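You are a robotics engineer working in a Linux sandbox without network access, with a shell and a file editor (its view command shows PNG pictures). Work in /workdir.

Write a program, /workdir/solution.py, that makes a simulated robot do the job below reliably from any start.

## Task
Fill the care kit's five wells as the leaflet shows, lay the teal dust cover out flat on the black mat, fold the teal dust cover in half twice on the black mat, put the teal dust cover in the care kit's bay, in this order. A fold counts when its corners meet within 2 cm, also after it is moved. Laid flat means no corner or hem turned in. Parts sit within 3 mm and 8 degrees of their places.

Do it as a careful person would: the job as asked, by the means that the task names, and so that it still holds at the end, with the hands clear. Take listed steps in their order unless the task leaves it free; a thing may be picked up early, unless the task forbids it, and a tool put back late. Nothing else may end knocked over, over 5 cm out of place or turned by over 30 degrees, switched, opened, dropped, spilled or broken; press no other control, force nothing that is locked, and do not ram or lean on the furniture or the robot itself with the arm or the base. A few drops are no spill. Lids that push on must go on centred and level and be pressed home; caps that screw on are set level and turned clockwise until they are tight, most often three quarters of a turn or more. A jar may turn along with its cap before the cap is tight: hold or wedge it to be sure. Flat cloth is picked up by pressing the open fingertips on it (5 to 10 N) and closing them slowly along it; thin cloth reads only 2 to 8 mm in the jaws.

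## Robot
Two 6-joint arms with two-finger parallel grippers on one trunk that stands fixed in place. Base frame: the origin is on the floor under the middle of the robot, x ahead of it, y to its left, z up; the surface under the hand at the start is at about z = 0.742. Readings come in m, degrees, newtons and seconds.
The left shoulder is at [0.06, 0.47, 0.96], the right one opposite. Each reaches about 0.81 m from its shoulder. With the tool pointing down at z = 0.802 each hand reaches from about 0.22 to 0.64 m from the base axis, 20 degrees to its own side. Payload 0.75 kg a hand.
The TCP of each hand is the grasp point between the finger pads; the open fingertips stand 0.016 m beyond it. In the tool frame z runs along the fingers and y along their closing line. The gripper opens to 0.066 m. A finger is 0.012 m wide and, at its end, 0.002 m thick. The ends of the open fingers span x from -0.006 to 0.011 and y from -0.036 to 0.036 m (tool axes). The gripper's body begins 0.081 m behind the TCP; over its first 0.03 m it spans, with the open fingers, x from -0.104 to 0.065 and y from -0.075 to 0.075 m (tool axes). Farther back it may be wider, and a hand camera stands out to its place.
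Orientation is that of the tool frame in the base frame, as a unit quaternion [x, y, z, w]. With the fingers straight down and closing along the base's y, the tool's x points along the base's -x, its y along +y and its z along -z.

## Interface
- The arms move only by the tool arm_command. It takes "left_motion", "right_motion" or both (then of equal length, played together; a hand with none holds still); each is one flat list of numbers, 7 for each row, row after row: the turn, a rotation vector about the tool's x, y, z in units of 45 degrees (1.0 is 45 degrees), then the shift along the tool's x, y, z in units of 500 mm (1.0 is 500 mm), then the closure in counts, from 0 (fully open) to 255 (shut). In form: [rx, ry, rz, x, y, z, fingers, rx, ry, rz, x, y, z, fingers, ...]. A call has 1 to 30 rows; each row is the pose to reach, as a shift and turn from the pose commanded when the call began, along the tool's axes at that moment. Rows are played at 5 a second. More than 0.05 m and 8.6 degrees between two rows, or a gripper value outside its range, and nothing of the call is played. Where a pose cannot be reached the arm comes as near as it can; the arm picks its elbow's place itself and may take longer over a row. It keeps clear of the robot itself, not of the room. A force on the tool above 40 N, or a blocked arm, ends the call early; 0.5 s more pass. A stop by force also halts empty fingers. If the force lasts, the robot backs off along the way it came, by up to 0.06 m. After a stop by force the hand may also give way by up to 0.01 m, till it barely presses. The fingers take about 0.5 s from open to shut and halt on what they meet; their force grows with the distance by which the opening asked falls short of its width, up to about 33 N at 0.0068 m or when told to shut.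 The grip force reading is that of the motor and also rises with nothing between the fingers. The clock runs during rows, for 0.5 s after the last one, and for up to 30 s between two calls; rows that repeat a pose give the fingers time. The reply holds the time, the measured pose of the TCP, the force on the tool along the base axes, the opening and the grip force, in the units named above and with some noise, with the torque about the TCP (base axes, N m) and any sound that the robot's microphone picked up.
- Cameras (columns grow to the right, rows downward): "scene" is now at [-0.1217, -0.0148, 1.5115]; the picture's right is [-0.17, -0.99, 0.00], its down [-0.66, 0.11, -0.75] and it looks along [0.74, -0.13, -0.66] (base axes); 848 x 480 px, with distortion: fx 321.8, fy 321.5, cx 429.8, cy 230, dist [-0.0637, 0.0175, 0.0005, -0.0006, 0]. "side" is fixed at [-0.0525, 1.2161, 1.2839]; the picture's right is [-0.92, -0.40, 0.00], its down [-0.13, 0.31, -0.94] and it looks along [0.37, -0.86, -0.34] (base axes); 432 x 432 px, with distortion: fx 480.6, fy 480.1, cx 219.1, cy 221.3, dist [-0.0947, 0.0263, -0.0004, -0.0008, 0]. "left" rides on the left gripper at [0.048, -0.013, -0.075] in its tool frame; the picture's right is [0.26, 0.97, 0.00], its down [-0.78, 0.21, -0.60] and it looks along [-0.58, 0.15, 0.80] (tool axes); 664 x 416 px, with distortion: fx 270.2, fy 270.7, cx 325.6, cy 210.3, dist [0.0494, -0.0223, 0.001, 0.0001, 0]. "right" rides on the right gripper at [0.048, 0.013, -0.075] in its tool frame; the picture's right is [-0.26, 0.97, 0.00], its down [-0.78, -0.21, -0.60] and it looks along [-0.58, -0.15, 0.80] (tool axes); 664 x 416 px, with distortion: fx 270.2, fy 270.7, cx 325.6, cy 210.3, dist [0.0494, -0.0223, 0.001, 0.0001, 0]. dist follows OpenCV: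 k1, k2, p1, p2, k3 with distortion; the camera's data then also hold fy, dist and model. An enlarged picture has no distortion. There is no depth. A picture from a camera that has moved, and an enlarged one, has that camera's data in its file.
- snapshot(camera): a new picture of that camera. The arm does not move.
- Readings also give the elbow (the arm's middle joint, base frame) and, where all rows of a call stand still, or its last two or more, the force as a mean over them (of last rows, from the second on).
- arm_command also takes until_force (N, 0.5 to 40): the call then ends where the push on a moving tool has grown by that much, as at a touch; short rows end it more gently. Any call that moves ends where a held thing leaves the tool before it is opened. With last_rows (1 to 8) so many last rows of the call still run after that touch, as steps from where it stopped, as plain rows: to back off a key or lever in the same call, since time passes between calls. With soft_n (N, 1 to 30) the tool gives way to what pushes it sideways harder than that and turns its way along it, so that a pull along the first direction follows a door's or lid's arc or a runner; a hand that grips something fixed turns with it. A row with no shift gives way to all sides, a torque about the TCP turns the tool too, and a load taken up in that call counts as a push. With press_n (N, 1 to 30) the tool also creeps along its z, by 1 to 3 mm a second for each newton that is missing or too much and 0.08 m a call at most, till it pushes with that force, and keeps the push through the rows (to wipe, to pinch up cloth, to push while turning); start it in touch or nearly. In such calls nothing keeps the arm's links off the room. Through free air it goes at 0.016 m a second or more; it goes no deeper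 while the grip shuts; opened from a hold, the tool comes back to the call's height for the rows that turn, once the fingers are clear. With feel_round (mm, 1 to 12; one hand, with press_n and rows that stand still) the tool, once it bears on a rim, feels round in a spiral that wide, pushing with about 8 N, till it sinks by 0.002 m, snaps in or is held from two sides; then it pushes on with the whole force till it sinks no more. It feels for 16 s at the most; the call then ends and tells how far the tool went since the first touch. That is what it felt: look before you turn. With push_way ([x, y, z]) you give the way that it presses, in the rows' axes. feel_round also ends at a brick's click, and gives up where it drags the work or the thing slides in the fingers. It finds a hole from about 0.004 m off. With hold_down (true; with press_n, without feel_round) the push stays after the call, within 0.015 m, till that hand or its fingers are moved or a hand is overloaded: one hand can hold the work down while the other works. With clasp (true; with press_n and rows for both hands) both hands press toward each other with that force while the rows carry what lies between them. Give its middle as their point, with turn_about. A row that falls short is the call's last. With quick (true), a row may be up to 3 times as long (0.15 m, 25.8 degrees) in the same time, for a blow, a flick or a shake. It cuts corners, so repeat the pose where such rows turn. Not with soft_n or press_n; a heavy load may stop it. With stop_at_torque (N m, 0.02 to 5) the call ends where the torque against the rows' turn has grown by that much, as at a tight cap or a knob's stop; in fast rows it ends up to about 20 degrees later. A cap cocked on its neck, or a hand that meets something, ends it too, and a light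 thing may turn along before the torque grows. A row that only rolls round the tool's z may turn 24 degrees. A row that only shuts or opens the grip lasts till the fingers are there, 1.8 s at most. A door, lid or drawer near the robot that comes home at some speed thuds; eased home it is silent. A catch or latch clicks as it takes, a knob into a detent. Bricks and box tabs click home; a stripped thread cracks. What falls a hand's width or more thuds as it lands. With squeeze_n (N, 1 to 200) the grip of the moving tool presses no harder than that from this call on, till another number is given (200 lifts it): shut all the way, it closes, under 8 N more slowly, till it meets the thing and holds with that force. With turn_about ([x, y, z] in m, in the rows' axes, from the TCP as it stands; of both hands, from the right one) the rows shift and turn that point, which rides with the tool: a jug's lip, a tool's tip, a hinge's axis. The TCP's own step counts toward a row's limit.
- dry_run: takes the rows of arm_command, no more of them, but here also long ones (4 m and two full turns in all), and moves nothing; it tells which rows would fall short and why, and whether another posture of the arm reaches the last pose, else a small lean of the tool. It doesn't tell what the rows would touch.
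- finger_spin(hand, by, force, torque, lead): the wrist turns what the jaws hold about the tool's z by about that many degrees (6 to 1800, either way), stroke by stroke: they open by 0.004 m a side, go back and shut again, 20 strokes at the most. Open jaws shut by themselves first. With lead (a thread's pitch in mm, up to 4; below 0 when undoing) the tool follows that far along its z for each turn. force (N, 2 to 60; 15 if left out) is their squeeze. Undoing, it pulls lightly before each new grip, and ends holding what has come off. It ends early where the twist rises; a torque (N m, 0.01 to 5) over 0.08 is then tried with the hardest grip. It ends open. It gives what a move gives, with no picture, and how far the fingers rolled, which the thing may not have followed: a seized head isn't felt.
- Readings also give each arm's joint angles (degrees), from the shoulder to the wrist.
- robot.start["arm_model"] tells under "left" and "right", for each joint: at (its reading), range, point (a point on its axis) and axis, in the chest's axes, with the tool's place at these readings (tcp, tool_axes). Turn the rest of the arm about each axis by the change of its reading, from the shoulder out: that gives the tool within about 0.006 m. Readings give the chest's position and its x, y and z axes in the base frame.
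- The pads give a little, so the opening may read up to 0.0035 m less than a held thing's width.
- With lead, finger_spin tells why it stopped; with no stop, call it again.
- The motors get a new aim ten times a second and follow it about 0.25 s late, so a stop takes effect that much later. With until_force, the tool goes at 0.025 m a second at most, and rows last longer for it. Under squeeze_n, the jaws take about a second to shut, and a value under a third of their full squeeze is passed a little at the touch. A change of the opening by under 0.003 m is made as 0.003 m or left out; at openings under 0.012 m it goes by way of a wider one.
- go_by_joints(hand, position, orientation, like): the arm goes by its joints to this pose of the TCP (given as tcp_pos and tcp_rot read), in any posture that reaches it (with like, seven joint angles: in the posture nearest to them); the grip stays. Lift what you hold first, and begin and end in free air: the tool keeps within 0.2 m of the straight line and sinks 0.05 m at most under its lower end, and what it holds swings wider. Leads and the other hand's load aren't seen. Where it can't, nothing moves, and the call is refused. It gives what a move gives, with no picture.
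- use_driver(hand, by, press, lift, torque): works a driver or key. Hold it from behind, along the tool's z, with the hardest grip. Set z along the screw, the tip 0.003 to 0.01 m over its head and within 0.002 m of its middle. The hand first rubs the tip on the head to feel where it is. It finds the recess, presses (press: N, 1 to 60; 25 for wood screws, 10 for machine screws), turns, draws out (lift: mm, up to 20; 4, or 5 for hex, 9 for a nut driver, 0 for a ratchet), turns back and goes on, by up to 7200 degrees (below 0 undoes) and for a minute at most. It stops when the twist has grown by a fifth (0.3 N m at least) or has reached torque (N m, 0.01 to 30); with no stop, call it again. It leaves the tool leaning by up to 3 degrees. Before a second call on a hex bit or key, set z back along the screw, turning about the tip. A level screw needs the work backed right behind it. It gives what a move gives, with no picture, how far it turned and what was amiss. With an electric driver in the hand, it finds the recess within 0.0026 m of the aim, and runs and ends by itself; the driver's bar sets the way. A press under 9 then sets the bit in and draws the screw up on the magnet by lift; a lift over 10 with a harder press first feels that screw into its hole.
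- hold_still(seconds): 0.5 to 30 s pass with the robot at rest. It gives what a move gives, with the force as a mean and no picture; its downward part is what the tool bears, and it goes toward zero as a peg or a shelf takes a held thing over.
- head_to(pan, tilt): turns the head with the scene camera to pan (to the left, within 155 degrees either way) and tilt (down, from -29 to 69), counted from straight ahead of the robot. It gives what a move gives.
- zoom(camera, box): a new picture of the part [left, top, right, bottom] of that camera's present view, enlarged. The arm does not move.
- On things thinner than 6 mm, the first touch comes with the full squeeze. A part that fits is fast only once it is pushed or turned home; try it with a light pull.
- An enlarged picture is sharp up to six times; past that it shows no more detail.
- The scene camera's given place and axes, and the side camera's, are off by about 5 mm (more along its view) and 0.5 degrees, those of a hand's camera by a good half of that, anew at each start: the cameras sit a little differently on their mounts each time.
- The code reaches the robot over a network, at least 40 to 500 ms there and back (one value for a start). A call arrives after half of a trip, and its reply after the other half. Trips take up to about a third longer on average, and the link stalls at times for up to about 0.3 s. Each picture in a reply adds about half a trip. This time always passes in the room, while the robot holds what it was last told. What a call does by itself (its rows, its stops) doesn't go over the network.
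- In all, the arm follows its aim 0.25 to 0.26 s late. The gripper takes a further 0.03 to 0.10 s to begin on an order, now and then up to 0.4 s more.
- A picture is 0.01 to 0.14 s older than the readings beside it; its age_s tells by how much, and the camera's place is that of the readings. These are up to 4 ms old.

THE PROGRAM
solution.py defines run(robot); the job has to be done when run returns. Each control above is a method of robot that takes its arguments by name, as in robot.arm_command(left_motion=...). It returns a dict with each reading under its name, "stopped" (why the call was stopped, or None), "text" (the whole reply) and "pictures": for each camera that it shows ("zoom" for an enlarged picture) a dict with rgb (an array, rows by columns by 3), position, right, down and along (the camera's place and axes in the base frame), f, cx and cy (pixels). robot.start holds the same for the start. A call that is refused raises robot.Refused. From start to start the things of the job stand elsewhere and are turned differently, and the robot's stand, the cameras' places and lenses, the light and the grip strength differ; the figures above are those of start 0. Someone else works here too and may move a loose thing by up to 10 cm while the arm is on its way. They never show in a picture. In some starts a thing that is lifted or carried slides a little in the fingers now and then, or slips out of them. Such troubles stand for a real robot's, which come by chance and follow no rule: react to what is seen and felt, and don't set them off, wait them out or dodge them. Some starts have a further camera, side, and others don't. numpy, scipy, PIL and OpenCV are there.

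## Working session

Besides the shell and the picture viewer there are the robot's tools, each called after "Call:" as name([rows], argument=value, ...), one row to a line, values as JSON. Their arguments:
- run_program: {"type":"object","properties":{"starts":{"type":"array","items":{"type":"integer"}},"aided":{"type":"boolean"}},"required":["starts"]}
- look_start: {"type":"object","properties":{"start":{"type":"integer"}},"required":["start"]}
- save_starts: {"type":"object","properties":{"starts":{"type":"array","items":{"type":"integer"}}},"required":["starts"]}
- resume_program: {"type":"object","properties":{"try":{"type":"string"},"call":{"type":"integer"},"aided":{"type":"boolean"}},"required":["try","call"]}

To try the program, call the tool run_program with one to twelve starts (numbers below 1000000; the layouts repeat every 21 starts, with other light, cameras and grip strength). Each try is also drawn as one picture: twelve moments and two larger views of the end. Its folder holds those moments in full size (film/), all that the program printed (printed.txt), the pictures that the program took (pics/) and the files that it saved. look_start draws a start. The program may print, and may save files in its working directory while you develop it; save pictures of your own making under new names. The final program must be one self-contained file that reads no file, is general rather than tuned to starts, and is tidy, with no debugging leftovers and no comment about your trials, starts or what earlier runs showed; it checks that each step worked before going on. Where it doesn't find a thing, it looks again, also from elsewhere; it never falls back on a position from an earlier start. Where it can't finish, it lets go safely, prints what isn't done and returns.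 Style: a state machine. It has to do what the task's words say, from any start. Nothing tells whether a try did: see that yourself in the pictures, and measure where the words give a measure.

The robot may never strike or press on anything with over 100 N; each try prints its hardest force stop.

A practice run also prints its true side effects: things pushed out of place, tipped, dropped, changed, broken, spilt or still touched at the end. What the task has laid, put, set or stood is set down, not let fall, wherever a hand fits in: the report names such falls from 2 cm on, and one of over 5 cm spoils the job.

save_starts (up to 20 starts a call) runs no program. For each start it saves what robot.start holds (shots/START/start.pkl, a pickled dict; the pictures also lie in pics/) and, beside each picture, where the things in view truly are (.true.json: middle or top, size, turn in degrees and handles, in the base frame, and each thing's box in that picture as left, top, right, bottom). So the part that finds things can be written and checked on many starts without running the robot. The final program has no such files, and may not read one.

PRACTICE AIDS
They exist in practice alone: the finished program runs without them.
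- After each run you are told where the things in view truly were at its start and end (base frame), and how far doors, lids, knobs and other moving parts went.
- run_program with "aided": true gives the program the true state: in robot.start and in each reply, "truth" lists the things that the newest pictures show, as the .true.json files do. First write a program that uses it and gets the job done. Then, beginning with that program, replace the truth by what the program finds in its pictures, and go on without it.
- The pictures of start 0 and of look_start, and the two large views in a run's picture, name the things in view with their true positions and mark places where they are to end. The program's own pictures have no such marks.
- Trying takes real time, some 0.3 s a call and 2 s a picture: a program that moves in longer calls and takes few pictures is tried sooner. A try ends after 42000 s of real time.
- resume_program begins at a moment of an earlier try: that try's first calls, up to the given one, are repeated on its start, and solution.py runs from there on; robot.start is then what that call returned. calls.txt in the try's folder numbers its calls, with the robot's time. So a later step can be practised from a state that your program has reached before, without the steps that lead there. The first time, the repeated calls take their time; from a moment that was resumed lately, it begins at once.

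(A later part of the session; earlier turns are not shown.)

Call:
run_program(starts=[0,1,2,3,4,5,6,7,8,10,11,13], aided=true)

```text
start 0: the program ran to its end; ended at 601 s after 238 calls; force stops 0; side effects: kit cover is still touched; picture: runs/110_start0/film.png
truly, at the start (base frame, m): small grease tub middle [0.309, 0.429, 0.764], turned 64.0 degrees; oil dropper bottle middle [0.455, 0.404, 0.789], turned -153.0 degrees; spare tap tube middle [0.472, 0.466, 0.784], turned -106.0 degrees; push grease gun middle [0.605, 0.455, 0.789], turned 47.0 degrees; fuse vial middle [0.557, 0.459, 0.768], turned -100.0 degrees; teal dust cover middle [0.506, 0.051, 0.767], its own corners [[0.529, 0.1, 0.743], [0.612, 0.043, 0.744], [0.464, 0.088, 0.779], [0.361, 0.024, 0.743]], 18% lying open; black mat top [0.48, 0.12, 0.742], turned -90.0 degrees; care kit's bay top [0.515, -0.275, 0.744], turned -90.0 degrees; care kit case middle [0.482, -0.275, 0.757], turned -90.0 degrees
truly, at the end (base frame, m): small grease tub middle [0.334, 0.594, 0.764], turned 87.0 degrees; oil dropper bottle middle [0.457, 0.579, 0.789], turned -143.0 degrees; spare tap tube middle [0.5, 0.607, 0.751], turned -12.0 degrees; push grease gun middle [0.601, 0.625, 0.754], turned 10.0 degrees; fuse vial middle [0.562, 0.504, 0.748], turned 161.0 degrees; teal dust cover middle [0.472, 0.122, 0.748], its own corners [[0.614, 0.347, 0.746], [0.328, 0.317, 0.776], [0.34, -0.102, 0.784], [0.634, -0.075, 0.762]], 94% lying open; black mat top [0.48, 0.12, 0.742], turned -90.0 degrees; care kit's bay top [0.517, -0.28, 0.744], turned -91.0 degrees; care kit case middle [0.484, -0.28, 0.757], turned -91.0 degrees

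start 1: the program ran to its end; ended at 530 s after 216 calls; force stops 0; side effects: none; picture: runs/110_start1/film.png
truly, at the start (base frame, m): small grease tub middle [0.551, 0.331, 0.765], turned -171.0 degrees; oil dropper bottle middle [0.507, 0.396, 0.789], turned 150.0 degrees; spare tap tube middle [0.313, 0.494, 0.784], turned -66.0 degrees; push grease gun middle [0.388, 0.386, 0.789], turned -175.0 degrees; fuse vial middle [0.573, 0.502, 0.768], turned -5.0 degrees; teal dust cover middle [0.497, 0.06, 0.762], its own corners [[0.512, 0.115, 0.743], [0.608, 0.097, 0.743], [0.414, 0.062, 0.754], [0.345, 0.026, 0.743]], 21% lying open; black mat top [0.48, 0.07, 0.742], turned -90.0 degrees; care kit's bay top [0.515, -0.325, 0.744], turned -90.0 degrees; care kit case middle [0.482, -0.325, 0.757], turned -90.0 degrees
truly, at the end (base frame, m): small grease tub middle [0.549, 0.546, 0.764], turned -158.0 degrees; oil dropper bottle middle [0.507, 0.534, 0.789], turned 149.0 degrees; spare tap tube middle [0.313, 0.494, 0.784], turned -66.0 degrees; push grease gun middle [0.454, 0.501, 0.754], turned -161.0 degrees; fuse vial middle [0.599, 0.538, 0.748], turned -38.0 degrees; teal dust cover middle [0.417, 0.008, 0.748], its own corners [[0.287, 0.038, 0.743], [0.297, 0.006, 0.749], [0.298, 0.013, 0.76], [0.295, -0.003, 0.743]], 26% lying open; black mat top [0.48, 0.07, 0.742], turned -90.0 degrees; care kit's bay top [0.515, -0.325, 0.744], turned -90.0 degrees; care kit case middle [0.482, -0.325, 0.757], turned -90.0 degrees; care kit leaflet middle [0.819, 0.191, 0.873], turned -93.0 degrees

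start 2: the program ran to its end; ended at 434 s after 193 calls; force stops 0; side effects: none; picture: runs/110_start2/film.png
truly, at the start (base frame, m): small grease tub middle [0.314, 0.096, 0.764], turned -86.0 degrees; oil dropper bottle middle [0.376, 0.255, 0.789], turned -178.0 degrees; spare tap tube middle [0.378, 0.164, 0.784], turned -102.0 degrees; push grease gun middle [0.469, 0.33, 0.789], turned 18.0 degrees; fuse vial middle [0.549, 0.128, 0.768], turned 152.0 degrees; teal dust cover middle [0.489, -0.123, 0.767], its own corners [[0.524, -0.077, 0.743], [0.592, -0.155, 0.743], [0.504, -0.099, 0.806], [0.324, -0.089, 0.743]], 21% lying open; black mat top [0.48, -0.18, 0.742], turned -90.0 degrees; care kit's bay top [0.515, -0.575, 0.744], turned -90.0 degrees; care kit case middle [0.482, -0.575, 0.757], turned -90.0 degrees; care kit leaflet middle [0.801, -0.129, 0.873], turned -92.0 degrees
truly, at the end (base frame, m): small grease tub middle [0.323, 0.292, 0.764], turned -78.0 degrees; oil dropper bottle middle [0.363, 0.29, 0.789], turned -167.0 degrees; spare tap tube middle [0.393, 0.272, 0.751], turned 112.0 degrees; push grease gun middle [0.469, 0.33, 0.789], turned 18.0 degrees; fuse vial middle [0.519, 0.217, 0.748], turned 6.0 degrees; teal dust cover middle [0.48, -0.581, 0.748], its own corners [[0.531, -0.468, 0.745], [0.565, -0.464, 0.75], [0.583, -0.498, 0.75], [0.551, -0.496, 0.748]], 29% lying open; black mat top [0.48, -0.18, 0.742], turned -90.0 degrees; care kit's bay top [0.516, -0.578, 0.744], turned -90.0 degrees; care kit case middle [0.483, -0.578, 0.757], turned -90.0 degrees

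start 3: the program ran to its end; ended at 578 s after 238 calls; force stops 0; side effects: kit taps on the floor; kit cover is still touched; picture: runs/110_start3/film.png
truly, at the start (base frame, m): small grease tub middle [0.44, 0.466, 0.764], turned 74.0 degrees; oil dropper bottle middle [0.327, 0.223, 0.789], turned 61.0 degrees; spare tap tube middle [0.359, 0.294, 0.784], turned -77.0 degrees; push grease gun middle [0.532, 0.251, 0.789], turned 36.0 degrees; fuse vial middle [0.407, 0.275, 0.768], turned -98.0 degrees; teal dust cover middle [0.46, -0.152, 0.767], its own corners [[0.502, -0.112, 0.743], [0.579, -0.156, 0.743], [0.43, -0.1, 0.767], [0.304, -0.143, 0.743]], 20% lying open; black mat top [0.48, -0.08, 0.742], turned -90.0 degrees; care kit's bay top [0.515, -0.475, 0.744], turned -90.0 degrees
truly, at the end (base frame, m): small grease tub middle [0.44, 0.466, 0.764], turned 74.0 degrees; oil dropper bottle middle [0.331, 0.375, 0.789], turned 52.0 degrees; spare tap tube middle [0.228, 0.494, 0.011], turned -41.0 degrees; push grease gun middle [0.527, 0.413, 0.754], turned 9.0 degrees; fuse vial middle [0.409, 0.343, 0.748], turned 180.0 degrees; teal dust cover middle [0.45, -0.051, 0.755], its own corners [[0.528, -0.312, 0.75], [0.303, -0.126, 0.795], [0.534, 0.208, 0.784], [0.328, 0.028, 0.764]], 51% lying open; black mat top [0.48, -0.08, 0.742], turned -90.0 degrees; care kit's bay top [0.515, -0.475, 0.744], turned -90.0 degrees; care kit leaflet middle [0.795, 0.004, 0.873], turned -91.0 degrees; care kit case middle [0.482, -0.475, 0.757], turned -90.0 degrees

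start 4: the program ran to its end; ended at 583 s after 212 calls; force stops 1, the hardest at 50 N; side effects: kit cover is still touched; picture: runs/110_start4/film.png
truly, at the start (base frame, m): small grease tub middle [0.618, 0.352, 0.764], turned -72.0 degrees; oil dropper bottle middle [0.356, 0.219, 0.789], turned 28.0 degrees; spare tap tube middle [0.398, 0.281, 0.784], turned -112.0 degrees; push grease gun middle [0.501, 0.252, 0.789], turned -107.0 degrees; fuse vial middle [0.628, 0.201, 0.768], turned 5.0 degrees; teal dust cover middle [0.516, -0.122, 0.766], its own corners [[0.553, -0.078, 0.743], [0.619, -0.152, 0.745], [0.474, -0.091, 0.777], [0.375, -0.097, 0.743]], 18% lying open; black mat top [0.48, -0.08, 0.742], turned -90.0 degrees; care kit's bay top [0.515, -0.475, 0.744], turned -90.0 degrees
truly, at the end (base frame, m): small grease tub middle [0.618, 0.392, 0.764], turned -76.0 degrees; oil dropper bottle middle [0.366, 0.424, 0.757], turned -8.0 degrees; spare tap tube middle [0.442, 0.463, 0.751], turned 109.0 degrees; push grease gun middle [0.551, 0.245, 0.754], turned -111.0 degrees; fuse vial middle [0.63, 0.23, 0.748], turned -4.0 degrees; teal dust cover middle [0.478, -0.095, 0.75], its own corners [[0.422, -0.282, 0.743], [0.286, -0.091, 0.792], [0.591, 0.101, 0.784], [0.374, -0.072, 0.765]], 54% lying open; black mat top [0.48, -0.08, 0.742], turned -90.0 degrees; care kit's bay top [0.515, -0.475, 0.744], turned -90.0 degrees; care kit leaflet middle [0.805, -0.076, 0.873], turned -93.0 degrees; care kit case middle [0.482, -0.475, 0.757], turned -90.0 degrees

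start 5: the program ran to its end; ended at 583 s after 243 calls; force stops 0; side effects: kit cover is still touched; picture: runs/110_start5/film.png
truly, at the start (base frame, m): small grease tub middle [0.421, 0.277, 0.764], turned -158.0 degrees; oil dropper bottle middle [0.341, 0.247, 0.789], turned -169.0 degrees; spare tap tube middle [0.401, 0.357, 0.784], turned -85.0 degrees; push grease gun middle [0.429, 0.191, 0.789], turned 27.0 degrees; fuse vial middle [0.29, 0.202, 0.768], turned -23.0 degrees; teal dust cover middle [0.522, -0.07, 0.766], its own corners [[0.559, -0.017, 0.743], [0.627, -0.089, 0.743], [0.496, -0.043, 0.797], [0.359, -0.088, 0.743]], 21% lying open; black mat top [0.48, -0.08, 0.742], turned -90.0 degrees; care kit's bay top [0.515, -0.475, 0.744], turned -90.0 degrees; care kit case middle [0.482, -0.475, 0.757], turned -90.0 degrees
truly, at the end (base frame, m): small grease tub middle [0.425, 0.426, 0.764], turned -133.0 degrees; oil dropper bottle middle [0.349, 0.435, 0.757], turned 174.0 degrees; spare tap tube middle [0.39, 0.386, 0.784], turned -39.0 degrees; push grease gun middle [0.474, 0.388, 0.754], turned 140.0 degrees; fuse vial middle [0.298, 0.252, 0.748], turned -10.0 degrees; teal dust cover middle [0.488, -0.244, 0.832], its own corners [[0.533, -0.361, 0.855], [0.519, -0.309, 0.925], [0.413, -0.081, 0.763], [0.451, -0.099, 0.743]], 16% lying open; black mat top [0.48, -0.08, 0.742], turned -90.0 degrees; care kit's bay top [0.515, -0.475, 0.744], turned -90.0 degrees; care kit case middle [0.482, -0.475, 0.757], turned -90.0 degrees; care kit leaflet middle [0.817, -0.07, 0.873], turned -93.0 degrees

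start 6: the program ran to its end; ended at 587 s after 227 calls; force stops 0; side effects: none; picture: runs/110_start6/film.png
truly, at the start (base frame, m): small grease tub middle [0.476, 0.448, 0.764], turned -158.0 degrees; oil dropper bottle middle [0.375, 0.445, 0.789], turned -63.0 degrees; spare tap tube middle [0.349, 0.532, 0.784], turned -112.0 degrees; push grease gun middle [0.523, 0.556, 0.789], turned 86.0 degrees; fuse vial middle [0.319, 0.467, 0.768], turned -177.0 degrees; teal dust cover middle [0.497, 0.111, 0.766], its own corners [[0.535, 0.154, 0.743], [0.608, 0.08, 0.745], [0.532, 0.127, 0.809], [0.351, 0.154, 0.743]], 18% lying open; black mat top [0.48, 0.12, 0.742], turned -90.0 degrees; care kit's bay top [0.515, -0.275, 0.744], turned -90.0 degrees; care kit case middle [0.482, -0.275, 0.757], turned -90.0 degrees
truly, at the end (base frame, m): small grease tub middle [0.48, 0.597, 0.764], turned -160.0 degrees; oil dropper bottle middle [0.44, 0.637, 0.756], turned 178.0 degrees; spare tap tube middle [0.263, 0.582, 0.751], turned -177.0 degrees; push grease gun middle [0.523, 0.556, 0.789], turned 86.0 degrees; fuse vial middle [0.313, 0.507, 0.748], turned -175.0 degrees; teal dust cover middle [0.455, 0.129, 0.744], its own corners [[0.609, -0.086, 0.751], [0.3, -0.083, 0.743], [0.307, 0.352, 0.743], [0.609, 0.337, 0.758]], 97% lying open; black mat top [0.48, 0.12, 0.742], turned -90.0 degrees; care kit's bay top [0.515, -0.275, 0.744], turned -90.0 degrees; care kit case middle [0.482, -0.275, 0.757], turned -90.0 degrees

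start 7: the program ran to its end; ended at 422 s after 201 calls; force stops 0; side effects: none; picture: runs/110_start7/film.png
truly, at the start (base frame, m): small grease tub middle [0.591, 0.244, 0.764], turned 158.0 degrees; oil dropper bottle middle [0.414, 0.217, 0.789], turned 64.0 degrees; spare tap tube middle [0.351, 0.285, 0.784], turned -68.0 degrees; push grease gun middle [0.313, 0.41, 0.789], turned -29.0 degrees; fuse vial middle [0.497, 0.24, 0.768], turned -158.0 degrees; teal dust cover middle [0.519, -0.112, 0.766], its own corners [[0.556, -0.065, 0.743], [0.642, -0.102, 0.743], [0.504, -0.048, 0.783], [0.359, -0.099, 0.743]], 20% lying open; black mat top [0.48, -0.08, 0.742], turned -90.0 degrees; care kit's bay top [0.515, -0.475, 0.744], turned -90.0 degrees
truly, at the end (base frame, m): small grease tub middle [0.597, 0.394, 0.764], turned 147.0 degrees; oil dropper bottle middle [0.41, 0.379, 0.789], turned 77.0 degrees; spare tap tube middle [0.349, 0.406, 0.75], turned 3.0 degrees; push grease gun middle [0.313, 0.419, 0.789], turned -26.0 degrees; fuse vial middle [0.504, 0.284, 0.748], turned 175.0 degrees; teal dust cover middle [0.492, -0.47, 0.75], its own corners [[0.551, -0.37, 0.745], [0.571, -0.394, 0.763], [0.579, -0.373, 0.772], [0.547, -0.366, 0.759]], 26% lying open; black mat top [0.48, -0.08, 0.742], turned -90.0 degrees; care kit's bay top [0.515, -0.477, 0.744], turned -90.0 degrees; care kit case middle [0.482, -0.477, 0.757], turned -90.0 degrees

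start 8: the program ran to its end; ended at 396 s after 182 calls; force stops 0; side effects: none; picture: runs/110_start8/film.png
truly, at the start (base frame, m): small grease tub middle [0.52, 0.424, 0.764], turned 115.0 degrees; oil dropper bottle middle [0.527, 0.607, 0.789], turned 139.0 degrees; spare tap tube middle [0.408, 0.506, 0.784], turned -101.0 degrees; push grease gun middle [0.63, 0.427, 0.789], turned -6.0 degrees; fuse vial middle [0.553, 0.512, 0.768], turned 47.0 degrees; teal dust cover middle [0.485, 0.129, 0.768], its own corners [[0.519, 0.183, 0.743], [0.6, 0.113, 0.743], [0.461, 0.187, 0.775], [0.324, 0.165, 0.743]], 23% lying open; black mat top [0.48, 0.12, 0.742], turned -90.0 degrees; care kit's bay top [0.515, -0.275, 0.744], turned -90.0 degrees; care kit case middle [0.482, -0.275, 0.757], turned -90.0 degrees
truly, at the end (base frame, m): small grease tub middle [0.517, 0.597, 0.764], turned 107.0 degrees; oil dropper bottle middle [0.531, 0.634, 0.789], turned 129.0 degrees; spare tap tube middle [0.566, 0.73, 0.751], turned -139.0 degrees; push grease gun middle [0.627, 0.625, 0.754], turned 2.0 degrees; fuse vial middle [0.564, 0.583, 0.748], turned 180.0 degrees; teal dust cover middle [0.503, -0.277, 0.749], its own corners [[0.449, -0.165, 0.745], [0.416, -0.182, 0.745], [0.405, -0.179, 0.747], [0.425, -0.191, 0.755]], 28% lying open; black mat top [0.48, 0.12, 0.742], turned -90.0 degrees; care kit's bay top [0.515, -0.275, 0.744], turned -90.0 degrees

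start 10: the program ran to its end; ended at 531 s after 212 calls; force stops 0; side effects: none; picture: runs/110_start10/film.png
truly, at the start (base frame, m): small grease tub middle [0.395, 0.421, 0.764], turned -59.0 degrees; oil dropper bottle middle [0.548, 0.208, 0.789], turned -84.0 degrees; spare tap tube middle [0.321, 0.266, 0.784], turned -54.0 degrees; push grease gun middle [0.402, 0.249, 0.789], turned 126.0 degrees; fuse vial middle [0.3, 0.203, 0.768], turned -14.0 degrees; teal dust cover middle [0.534, -0.094, 0.767], its own corners [[0.539, -0.053, 0.748], [0.649, -0.088, 0.743], [0.49, -0.056, 0.779], [0.368, -0.116, 0.743]], 20% lying open; black mat top [0.48, -0.08, 0.742], turned -90.0 degrees; care kit's bay top [0.515, -0.475, 0.744], turned -90.0 degrees; care kit case middle [0.482, -0.475, 0.757], turned -90.0 degrees
truly, at the end (base frame, m): small grease tub middle [0.399, 0.426, 0.764], turned -59.0 degrees; oil dropper bottle middle [0.557, 0.437, 0.757], turned -6.0 degrees; spare tap tube middle [0.311, 0.385, 0.751], turned 138.0 degrees; push grease gun middle [0.443, 0.394, 0.754], turned 140.0 degrees; fuse vial middle [0.305, 0.349, 0.748], turned -45.0 degrees; teal dust cover middle [0.407, -0.014, 0.747], its own corners [[0.344, 0.104, 0.743], [0.324, 0.073, 0.744], [0.324, 0.067, 0.753], [0.331, 0.091, 0.743]], 26% lying open; black mat top [0.48, -0.08, 0.742], turned -90.0 degrees; care kit's bay top [0.515, -0.475, 0.744], turned -90.0 degrees; care kit leaflet middle [0.803, 0.103, 0.873], turned -87.0 degrees; care kit case middle [0.482, -0.475, 0.757], turned -90.0 degrees

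start 11: the program ran to its end; ended at 427 s after 206 calls; force stops 0; side effects: none; picture: runs/110_start11/film.png
truly, at the start (base frame, m): small grease tub middle [0.707, 0.328, 0.764], turned -119.0 degrees; oil dropper bottle middle [0.485, 0.231, 0.789], turned -80.0 degrees; spare tap tube middle [0.289, 0.318, 0.784], turned -93.0 degrees; push grease gun middle [0.511, 0.304, 0.789], turned 8.0 degrees; fuse vial middle [0.359, 0.369, 0.768], turned -63.0 degrees; teal dust cover middle [0.508, -0.102, 0.765], its own corners [[0.541, -0.051, 0.743], [0.619, -0.117, 0.745], [0.497, -0.064, 0.794], [0.35, -0.084, 0.743]], 20% lying open; black mat top [0.48, -0.08, 0.742], turned -90.0 degrees; care kit's bay top [0.515, -0.475, 0.744], turned -90.0 degrees
truly, at the end (base frame, m): small grease tub middle [0.711, 0.347, 0.764], turned -126.0 degrees; oil dropper bottle middle [0.487, 0.435, 0.757], turned -4.0 degrees; spare tap tube middle [0.308, 0.372, 0.751], turned -24.0 degrees; push grease gun middle [0.544, 0.424, 0.754], turned 177.0 degrees; fuse vial middle [0.359, 0.369, 0.768], turned -63.0 degrees; teal dust cover middle [0.484, -0.478, 0.748], its own corners [[0.544, -0.373, 0.745], [0.543, -0.371, 0.749], [0.569, -0.372, 0.745], [0.543, -0.383, 0.757]], 27% lying open; black mat top [0.48, -0.08, 0.742], turned -90.0 degrees; care kit's bay top [0.515, -0.476, 0.744], turned -90.0 degrees; care kit case middle [0.482, -0.476, 0.757], turned -90.0 degrees

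start 13: the program ran to its end; ended at 585 s after 259 calls; force stops 0; side effects: none; picture: runs/110_start13/film.png
truly, at the start (base frame, m): small grease tub middle [0.448, 0.451, 0.764], turned -99.0 degrees; oil dropper bottle middle [0.595, 0.437, 0.789], turned -134.0 degrees; spare tap tube middle [0.376, 0.465, 0.784], turned -88.0 degrees; push grease gun middle [0.296, 0.527, 0.789], turned -120.0 degrees; fuse vial middle [0.546, 0.397, 0.768], turned -160.0 degrees; teal dust cover middle [0.494, 0.182, 0.765], its own corners [[0.528, 0.222, 0.743], [0.587, 0.145, 0.747], [0.503, 0.224, 0.805], [0.339, 0.209, 0.743]], 19% lying open; black mat top [0.48, 0.12, 0.742], turned -90.0 degrees; care kit's bay top [0.515, -0.275, 0.744], turned -90.0 degrees; care kit case middle [0.482, -0.275, 0.757], turned -90.0 degrees
truly, at the end (base frame, m): small grease tub middle [0.446, 0.593, 0.764], turned -83.0 degrees; oil dropper bottle middle [0.593, 0.581, 0.789], turned -142.0 degrees; spare tap tube middle [0.353, 0.581, 0.751], turned -73.0 degrees; push grease gun middle [0.294, 0.636, 0.754], turned 153.0 degrees; fuse vial middle [0.543, 0.578, 0.748], turned -170.0 degrees; teal dust cover middle [0.446, 0.125, 0.743], its own corners [[0.609, -0.081, 0.757], [0.301, -0.101, 0.743], [0.285, 0.337, 0.744], [0.596, 0.348, 0.743]], 98% lying open; black mat top [0.48, 0.12, 0.742], turned -90.0 degrees; care kit's bay top [0.516, -0.277, 0.744], turned -90.0 degrees; care kit case middle [0.483, -0.276, 0.757], turned -90.0 degrees; care kit leaflet middle [0.825, 0.293, 0.873], turned -77.0 degrees
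```

```bash
cd /workdir; for s in 0 1 2 3 4 5 6 7 8 10 11 13; do echo "-- $s"; grep -E "^F (CYCLE|flat|strip|ridge2|laid2|mat|bay)|TROUBLE|SLIP|bare|Trace|Error|shutH|shutO|pinch again" runs/110_start$s/out.txt | sed -e 's/off \[.*\] w/w/; s/ bank.*//' | cut -c1-150 | awk '{ if ($1=="shutO"||$1=="shutH"||$1=="bare") printf "%s ", $0; else print }'; done
```

```text
-- 0
F CYCLE (0.028, 0.054)
F flat z [18, 8, 1, 6] sides [310, 310, 433, 422]
F strip    out [-39, -24, -32, -3] along [211, 222, -220, -215] z [19, 1, 3, -1] width 173 skew 2 [0.492 0.103]
   bare 0.0225     shutO w 2.1     shutH w 2.5 F ridge2   ridge-wise [-15, 3, -12, 19] cross [181, 201, -190, -194] z [19, 1, 3, 1] [2.1, 2.1]
F laid2    ridge-wise [-7, 13, -34, 3] cross [190, 204, 172, 200] z [20, 1, 3, 1] [2.1, 2.1]
F mat      [[2, 0, 19], [-21, -8, 2], [32, 11, 3], [-12, -2, 2]] GAP 57 plan 57 
TROUBLE the fingers do not get hold of the whole packet
F CYCLE (0.02, 0.046)
-- 1
F CYCLE (0.028, 0.046)
SLIP the load slipped out of the fingers
F flat z [6, 13, 3, 6] sides [305, 311, 436, 429]
F strip    out [-36, -15, -11, -13] along [220, 214, -214, -224] z [11, 1, 4, 4] width 163 skew 4 [0.488 0.102]
   bare 0.012     shutO w 1.9     shutH w 2.9 F ridge2   ridge-wise [-8, 11, 22, 14] cross [186, 183, -177, -202] z [12, 1, 2, 3] [1.9, 2.6]
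F laid2    ridge-wise [-3, 16, 6, -14] cross [199, 187, 187, 214] z [20, 1, 7, 1] [2.2, 2.6]
F mat      [[2, 4, 19], [-1, -17, 1], [5, -10, 6], [-5, 23, 1]] GAP 40 plan 40 
TROUBLE the fingers do not get hold of the whole packet
-- 2
F CYCLE (0.02, 0.054)
F flat z [11, 10, 1, 6] sides [303, 316, 433, 421]
F strip    out [-62, -12, -42, -13] along [226, 222, -205, -216] z [13, 0, 3, 3] width 171 skew -5 [ 0.487 -0.099]
   bare 0.0395     shutO w 3.0     shutH w 10.5 F ridge2   ridge-wise [-50, 3, -8, 23] cross [197, 202, -181, -188] z [11, -1, 3, 2] [2.0, 11.2]
F laid2    ridge-wise [-23, 13, 4, 36] cross [-161, -202, -190, -187] z [10, 2, 5, 5] [2.0, 11.2]
F mat      [[21, -33, 10], [-17, 7, 2], [-5, -3, 4], [1, 29, 4]] GAP 65 plan 65 
F bay      [[-27, 13, 3], [7, 18, 8], [-6, -15, 6], [26, -16, 8]] GAP 60 plan 60 from bay [40, 96]
F CYCLE (0.028, 0.054)
TROUBLE no hand can pinch the dust cover where it lies
TROUBLE no hand can pinch the dust cover where it lies
TROUBLE no hand can pinch the dust cover where it lies
TROUBLE no hand can pinch the dust cover where it lies
TROUBLE no hand can pinch the dust cover where it lies
TROUBLE no hand can pinch the dust cover where it lies
TROUBLE no hand can pinch the dust cover where it lies
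TROUBLE no hand can pinch the dust cover where it lies
TROUBLE no hand can pinch the dust cover where it lies
TROUBLE no hand can pinch the dust cover where it lies
-- 3
F CYCLE (0.028, 0.054)
F flat z [1, 1, 3, 15] sides [313, 281, 437, 427]
F strip    out [-34, -4, -32, -21] along [220, 214, -213, -220] z [5, 1, 11, 1] width 174 skew -1 [ 0.494 -0.105]
   bare 0.024     shutO w 2.3     shutH w 2.3 F ridge2   ridge-wise [-22, 11, -2, 6] cross [182, 187, -176, -189] z [4, 1, 12, 1] [2.1, 2.3]
F laid2    ridge-wise [-27, 8, -10, 11] cross [-195, -184, -193, -194] z [2, 1, 22, 1] [2.3, 2.5]
F mat      [[-10, -21, 2], [11, 10, 1], [-3, -5, 22], [2, 16, 1]] GAP 39 plan 39 
TROUBLE the fingers do not get hold of the whole packet
F CYCLE (0.02, 0.046)
SLIP the load slipped out of the fingers
-- 4
F CYCLE (0.028, 0.046)
F flat z [18, 3, 3, 13] sides [306, 304, 428, 412]
F strip    out [-49, -13, -46, -14] along [207, 222, -218, -215] z [19, 4, 6, 1] width 175 skew -1 [ 0.485 -0.103]
   bare 0.031     shutO w 6.7     shutH w 2.7 F ridge2   ridge-wise [-27, 11, -10, 22] cross [189, 206, -191, -183] z [18, 3, 6, -1] [2.4, 1.9]
F laid2    ridge-wise [-19, -4, 8, 31] cross [-203, -217, -197, -185] z [1, 1, 7, 1] [2.4, 1.9]
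F mat      [[-9, -21, 1], [-19, -3, 2], [5, 3, 8], [23, 22, 1]] GAP 53 plan 53 
TROUBLE the fingers do not get hold of the whole packet
F CYCLE (0.02, 0.054)
-- 5
F CYCLE (0.02, 0.054)
SLIP the load slipped out of the fingers
F flat z [1, 6, 1, 17] sides [308, 312, 437, 405]
F strip    out [-43, -13, -42, -11] along [214, 221, -218, -216] z [3, 4, 8, 1] width 175 skew 0 [ 0.488 -0.103]
   bare 0.0305     shutO w 5.9     shutH w 2.8 F ridge2   ridge-wise [-10, 23, -28, 4] cross [193, 200, -200, -200] z [3, 3, 8, 1] [2.4, 2.1]
F laid2    ridge-wise [-13, 25, -7, 19] cross [-202, -199, -202, -201] z [1, 1, 12, 3] [2.4, 2.1]
F mat      [[-7, -18, 1], [7, 18, 1], [-4, -13, 11], [3, 13, 3]] GAP 38 plan 38 
TROUBLE the fingers do not get hold of the whole packet
F CYCLE (0.028, 0.054)
-- 6
F CYCLE (0.02, 0.046)
SLIP the load slipped out of the fingers
-- 7
F CYCLE (0.02, 0.054)
F flat z [3, 19, 1, 3] sides [303, 310, 437, 422]
F strip    out [-42, -17, -38, -6] along [214, 221, -218, -217] z [9, 1, 2, 1] width 176 skew 1 [ 0.493 -0.105]
   bare 0.0295     shutO w 7.7     shutH w 2.5 F ridge2   ridge-wise [-14, 10, -25, 10] cross [190, 199, -198, -200] z [10, 1, 3, 1] [1.9, 2.0]
F laid2    ridge-wise [-20, 7, -19, 19] cross [-200, -161, -205, -201] z [5, 6, 12, 2] [1.8, 2.0]
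F mat      [[-13, -14, 4], [32, 2, 6], [-16, -12, 13], [-3, 25, 5]] GAP 51 plan 50 
F bay      [[-11, 6, 3], [9, -18, 21], [-15, 10, 17], [17, 3, 30]] GAP 39 plan 37 from bay [46, 100]
F CYCLE (0.028, 0.054)
TROUBLE no hand can pinch the dust cover where it lies
TROUBLE no hand can pinch the dust cover where it lies
TROUBLE no hand can pinch the dust cover where it lies
TROUBLE no hand can pinch the dust cover where it lies
TROUBLE no hand can pinch the dust cover where it lies
TROUBLE no hand can pinch the dust cover where it lies
TROUBLE no hand can pinch the dust cover where it lies
TROUBLE no hand can pinch the dust cover where it lies
TROUBLE no hand can pinch the dust cover where it lies
TROUBLE no hand can pinch the dust cover where it lies
-- 8
F CYCLE (0.028, 0.046)
F flat z [6, 6, 1, 1] sides [312, 291, 438, 415]
F strip    out [-42, -13, -43, -23] along [216, 218, -218, -215] z [6, 3, 3, 18] width 174 skew 2 [0.486 0.101]
   bare 0.03     shutO w 8.4     shutH w 2.5 F ridge2   ridge-wise [-4, 25, -9, 12] cross [179, 179, -188, -181] z [6, 2, 2, 18] [1.9, 2.2]
F laid2    ridge-wise [4, 39, -6, 28] cross [195, 185, 199, 181] z [9, 2, 1, 1] [1.9, 2.5]
F mat      [[3, 11, 10], [-10, -21, 2], [7, 24, 1], [0, -14, 1]] GAP 48 plan 48 
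F bay      [[1, -12, 13], [-19, 0, 5], [25, 14, 3], [-8, -3, 3]] GAP 46 plan 46 from bay [-93, 97]
F CYCLE (0.02, 0.054)
TROUBLE no hand can pinch the dust cover where it lies
TROUBLE no hand can pinch the dust cover where it lies
TROUBLE no hand can pinch the dust cover where it lies
TROUBLE no hand can pinch the dust cover where it lies
TROUBLE no hand can pinch the dust cover where it lies
TROUBLE no hand can pinch the dust cover where it lies
TROUBLE no hand can pinch the dust cover where it lies
TROUBLE no hand can pinch the dust cover where it lies
TROUBLE no hand can pinch the dust cover where it lies
TROUBLE no hand can pinch the dust cover where it lies
-- 10
F CYCLE (0.028, 0.054)
F flat z [1, 1, 4, 14] sides [313, 305, 437, 431]
F strip    out [-34, -6, -53, -20] along [216, 218, -220, -219] z [5, 1, 3, 1] width 177 skew -1 [ 0.497 -0.103]
   bare 0.0325     shutO w 8.5     shutH w 2.0 F ridge2   ridge-wise [-11, 21, -31, 2] cross [194, 193, -202, -201] z [4, 1, 6, 1] [2.0, 2.0]
F laid2    ridge-wise [2, 38, -6, 22] cross [-202, -191, -204, -199] z [2, 1, 10, 1] [2.0, 2.4]
F mat      [[-6, -10, 2], [14, 21, 1], [-9, -18, 10], [2, 8, 1]] GAP 46 plan 45 
TROUBLE the fingers do not get hold of the whole packet
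-- 11
F CYCLE (0.02, 0.046)
F flat z [2, 13, 8, 4] sides [306, 294, 426, 433]
F strip    out [-7, -10, -27, -13] along [214, 219, -210, -218] z [4, 1, 11, 1] width 162 skew 0 [ 0.495 -0.103]
   bare 0.0     shutO w 2.0     shutH w 2.0 F ridge2   ridge-wise [2, 5, 1, 20] cross [194, 204, -173, -186] z [4, 1, 12, 1] [1.8, 2.8]
F laid2    ridge-wise [15, 14, 23, 46] cross [-187, -188, -176, -183] z [1, 4, 11, 1] [1.4, 2.8]
F mat      [[-6, -8, 1], [-7, -9, 4], [7, -3, 11], [6, 21, 1]] GAP 33 plan 33 
F bay      [[-6, 2, 3], [-7, 4, 7], [-7, -8, 15], [19, 3, 3]] GAP 31 plan 28 from bay [32, 102]
F CYCLE (0.028, 0.046)
TROUBLE no hand can pinch the dust cover where it lies
TROUBLE no hand can pinch the dust cover where it lies
TROUBLE no hand can pinch the dust cover where it lies
TROUBLE no hand can pinch the dust cover where it lies
TROUBLE no hand can pinch the dust cover where it lies
TROUBLE no hand can pinch the dust cover where it lies
TROUBLE no hand can pinch the dust cover where it lies
TROUBLE no hand can pinch the dust cover where it lies
TROUBLE no hand can pinch the dust cover where it lies
TROUBLE no hand can pinch the dust cover where it lies
-- 13
F CYCLE (0.02, 0.046)
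F flat z [1, 7, 1, 11] sides [313, 301, 438, 418]
F strip    out [-21, -23, -54, -4] along [204, 221, -232, -216] z [3, 4, 0, -1] width 176 skew 6 [0.49  0.099]
   bare 0.0235     shutO w 2.6     shutH w 2.1 F ridge2   ridge-wise [0, 3, -39, 14] cross [169, 199, -203, -195] z [3, 3, 2, 1] [2.6, 2.1]
F laid2    ridge-wise [-10, 0, -71, 6] cross [174, 201, 225, 200] z [11, 7, 1, 8] [2.6, 2.1]
F mat      [[16, -22, 11], [-13, -15, 7], [11, 56, 1], [-15, -19, 9]] GAP 79 plan 78 
TROUBLE the fingers do not get hold of the whole packet
F CYCLE (0.028, 0.046)
```

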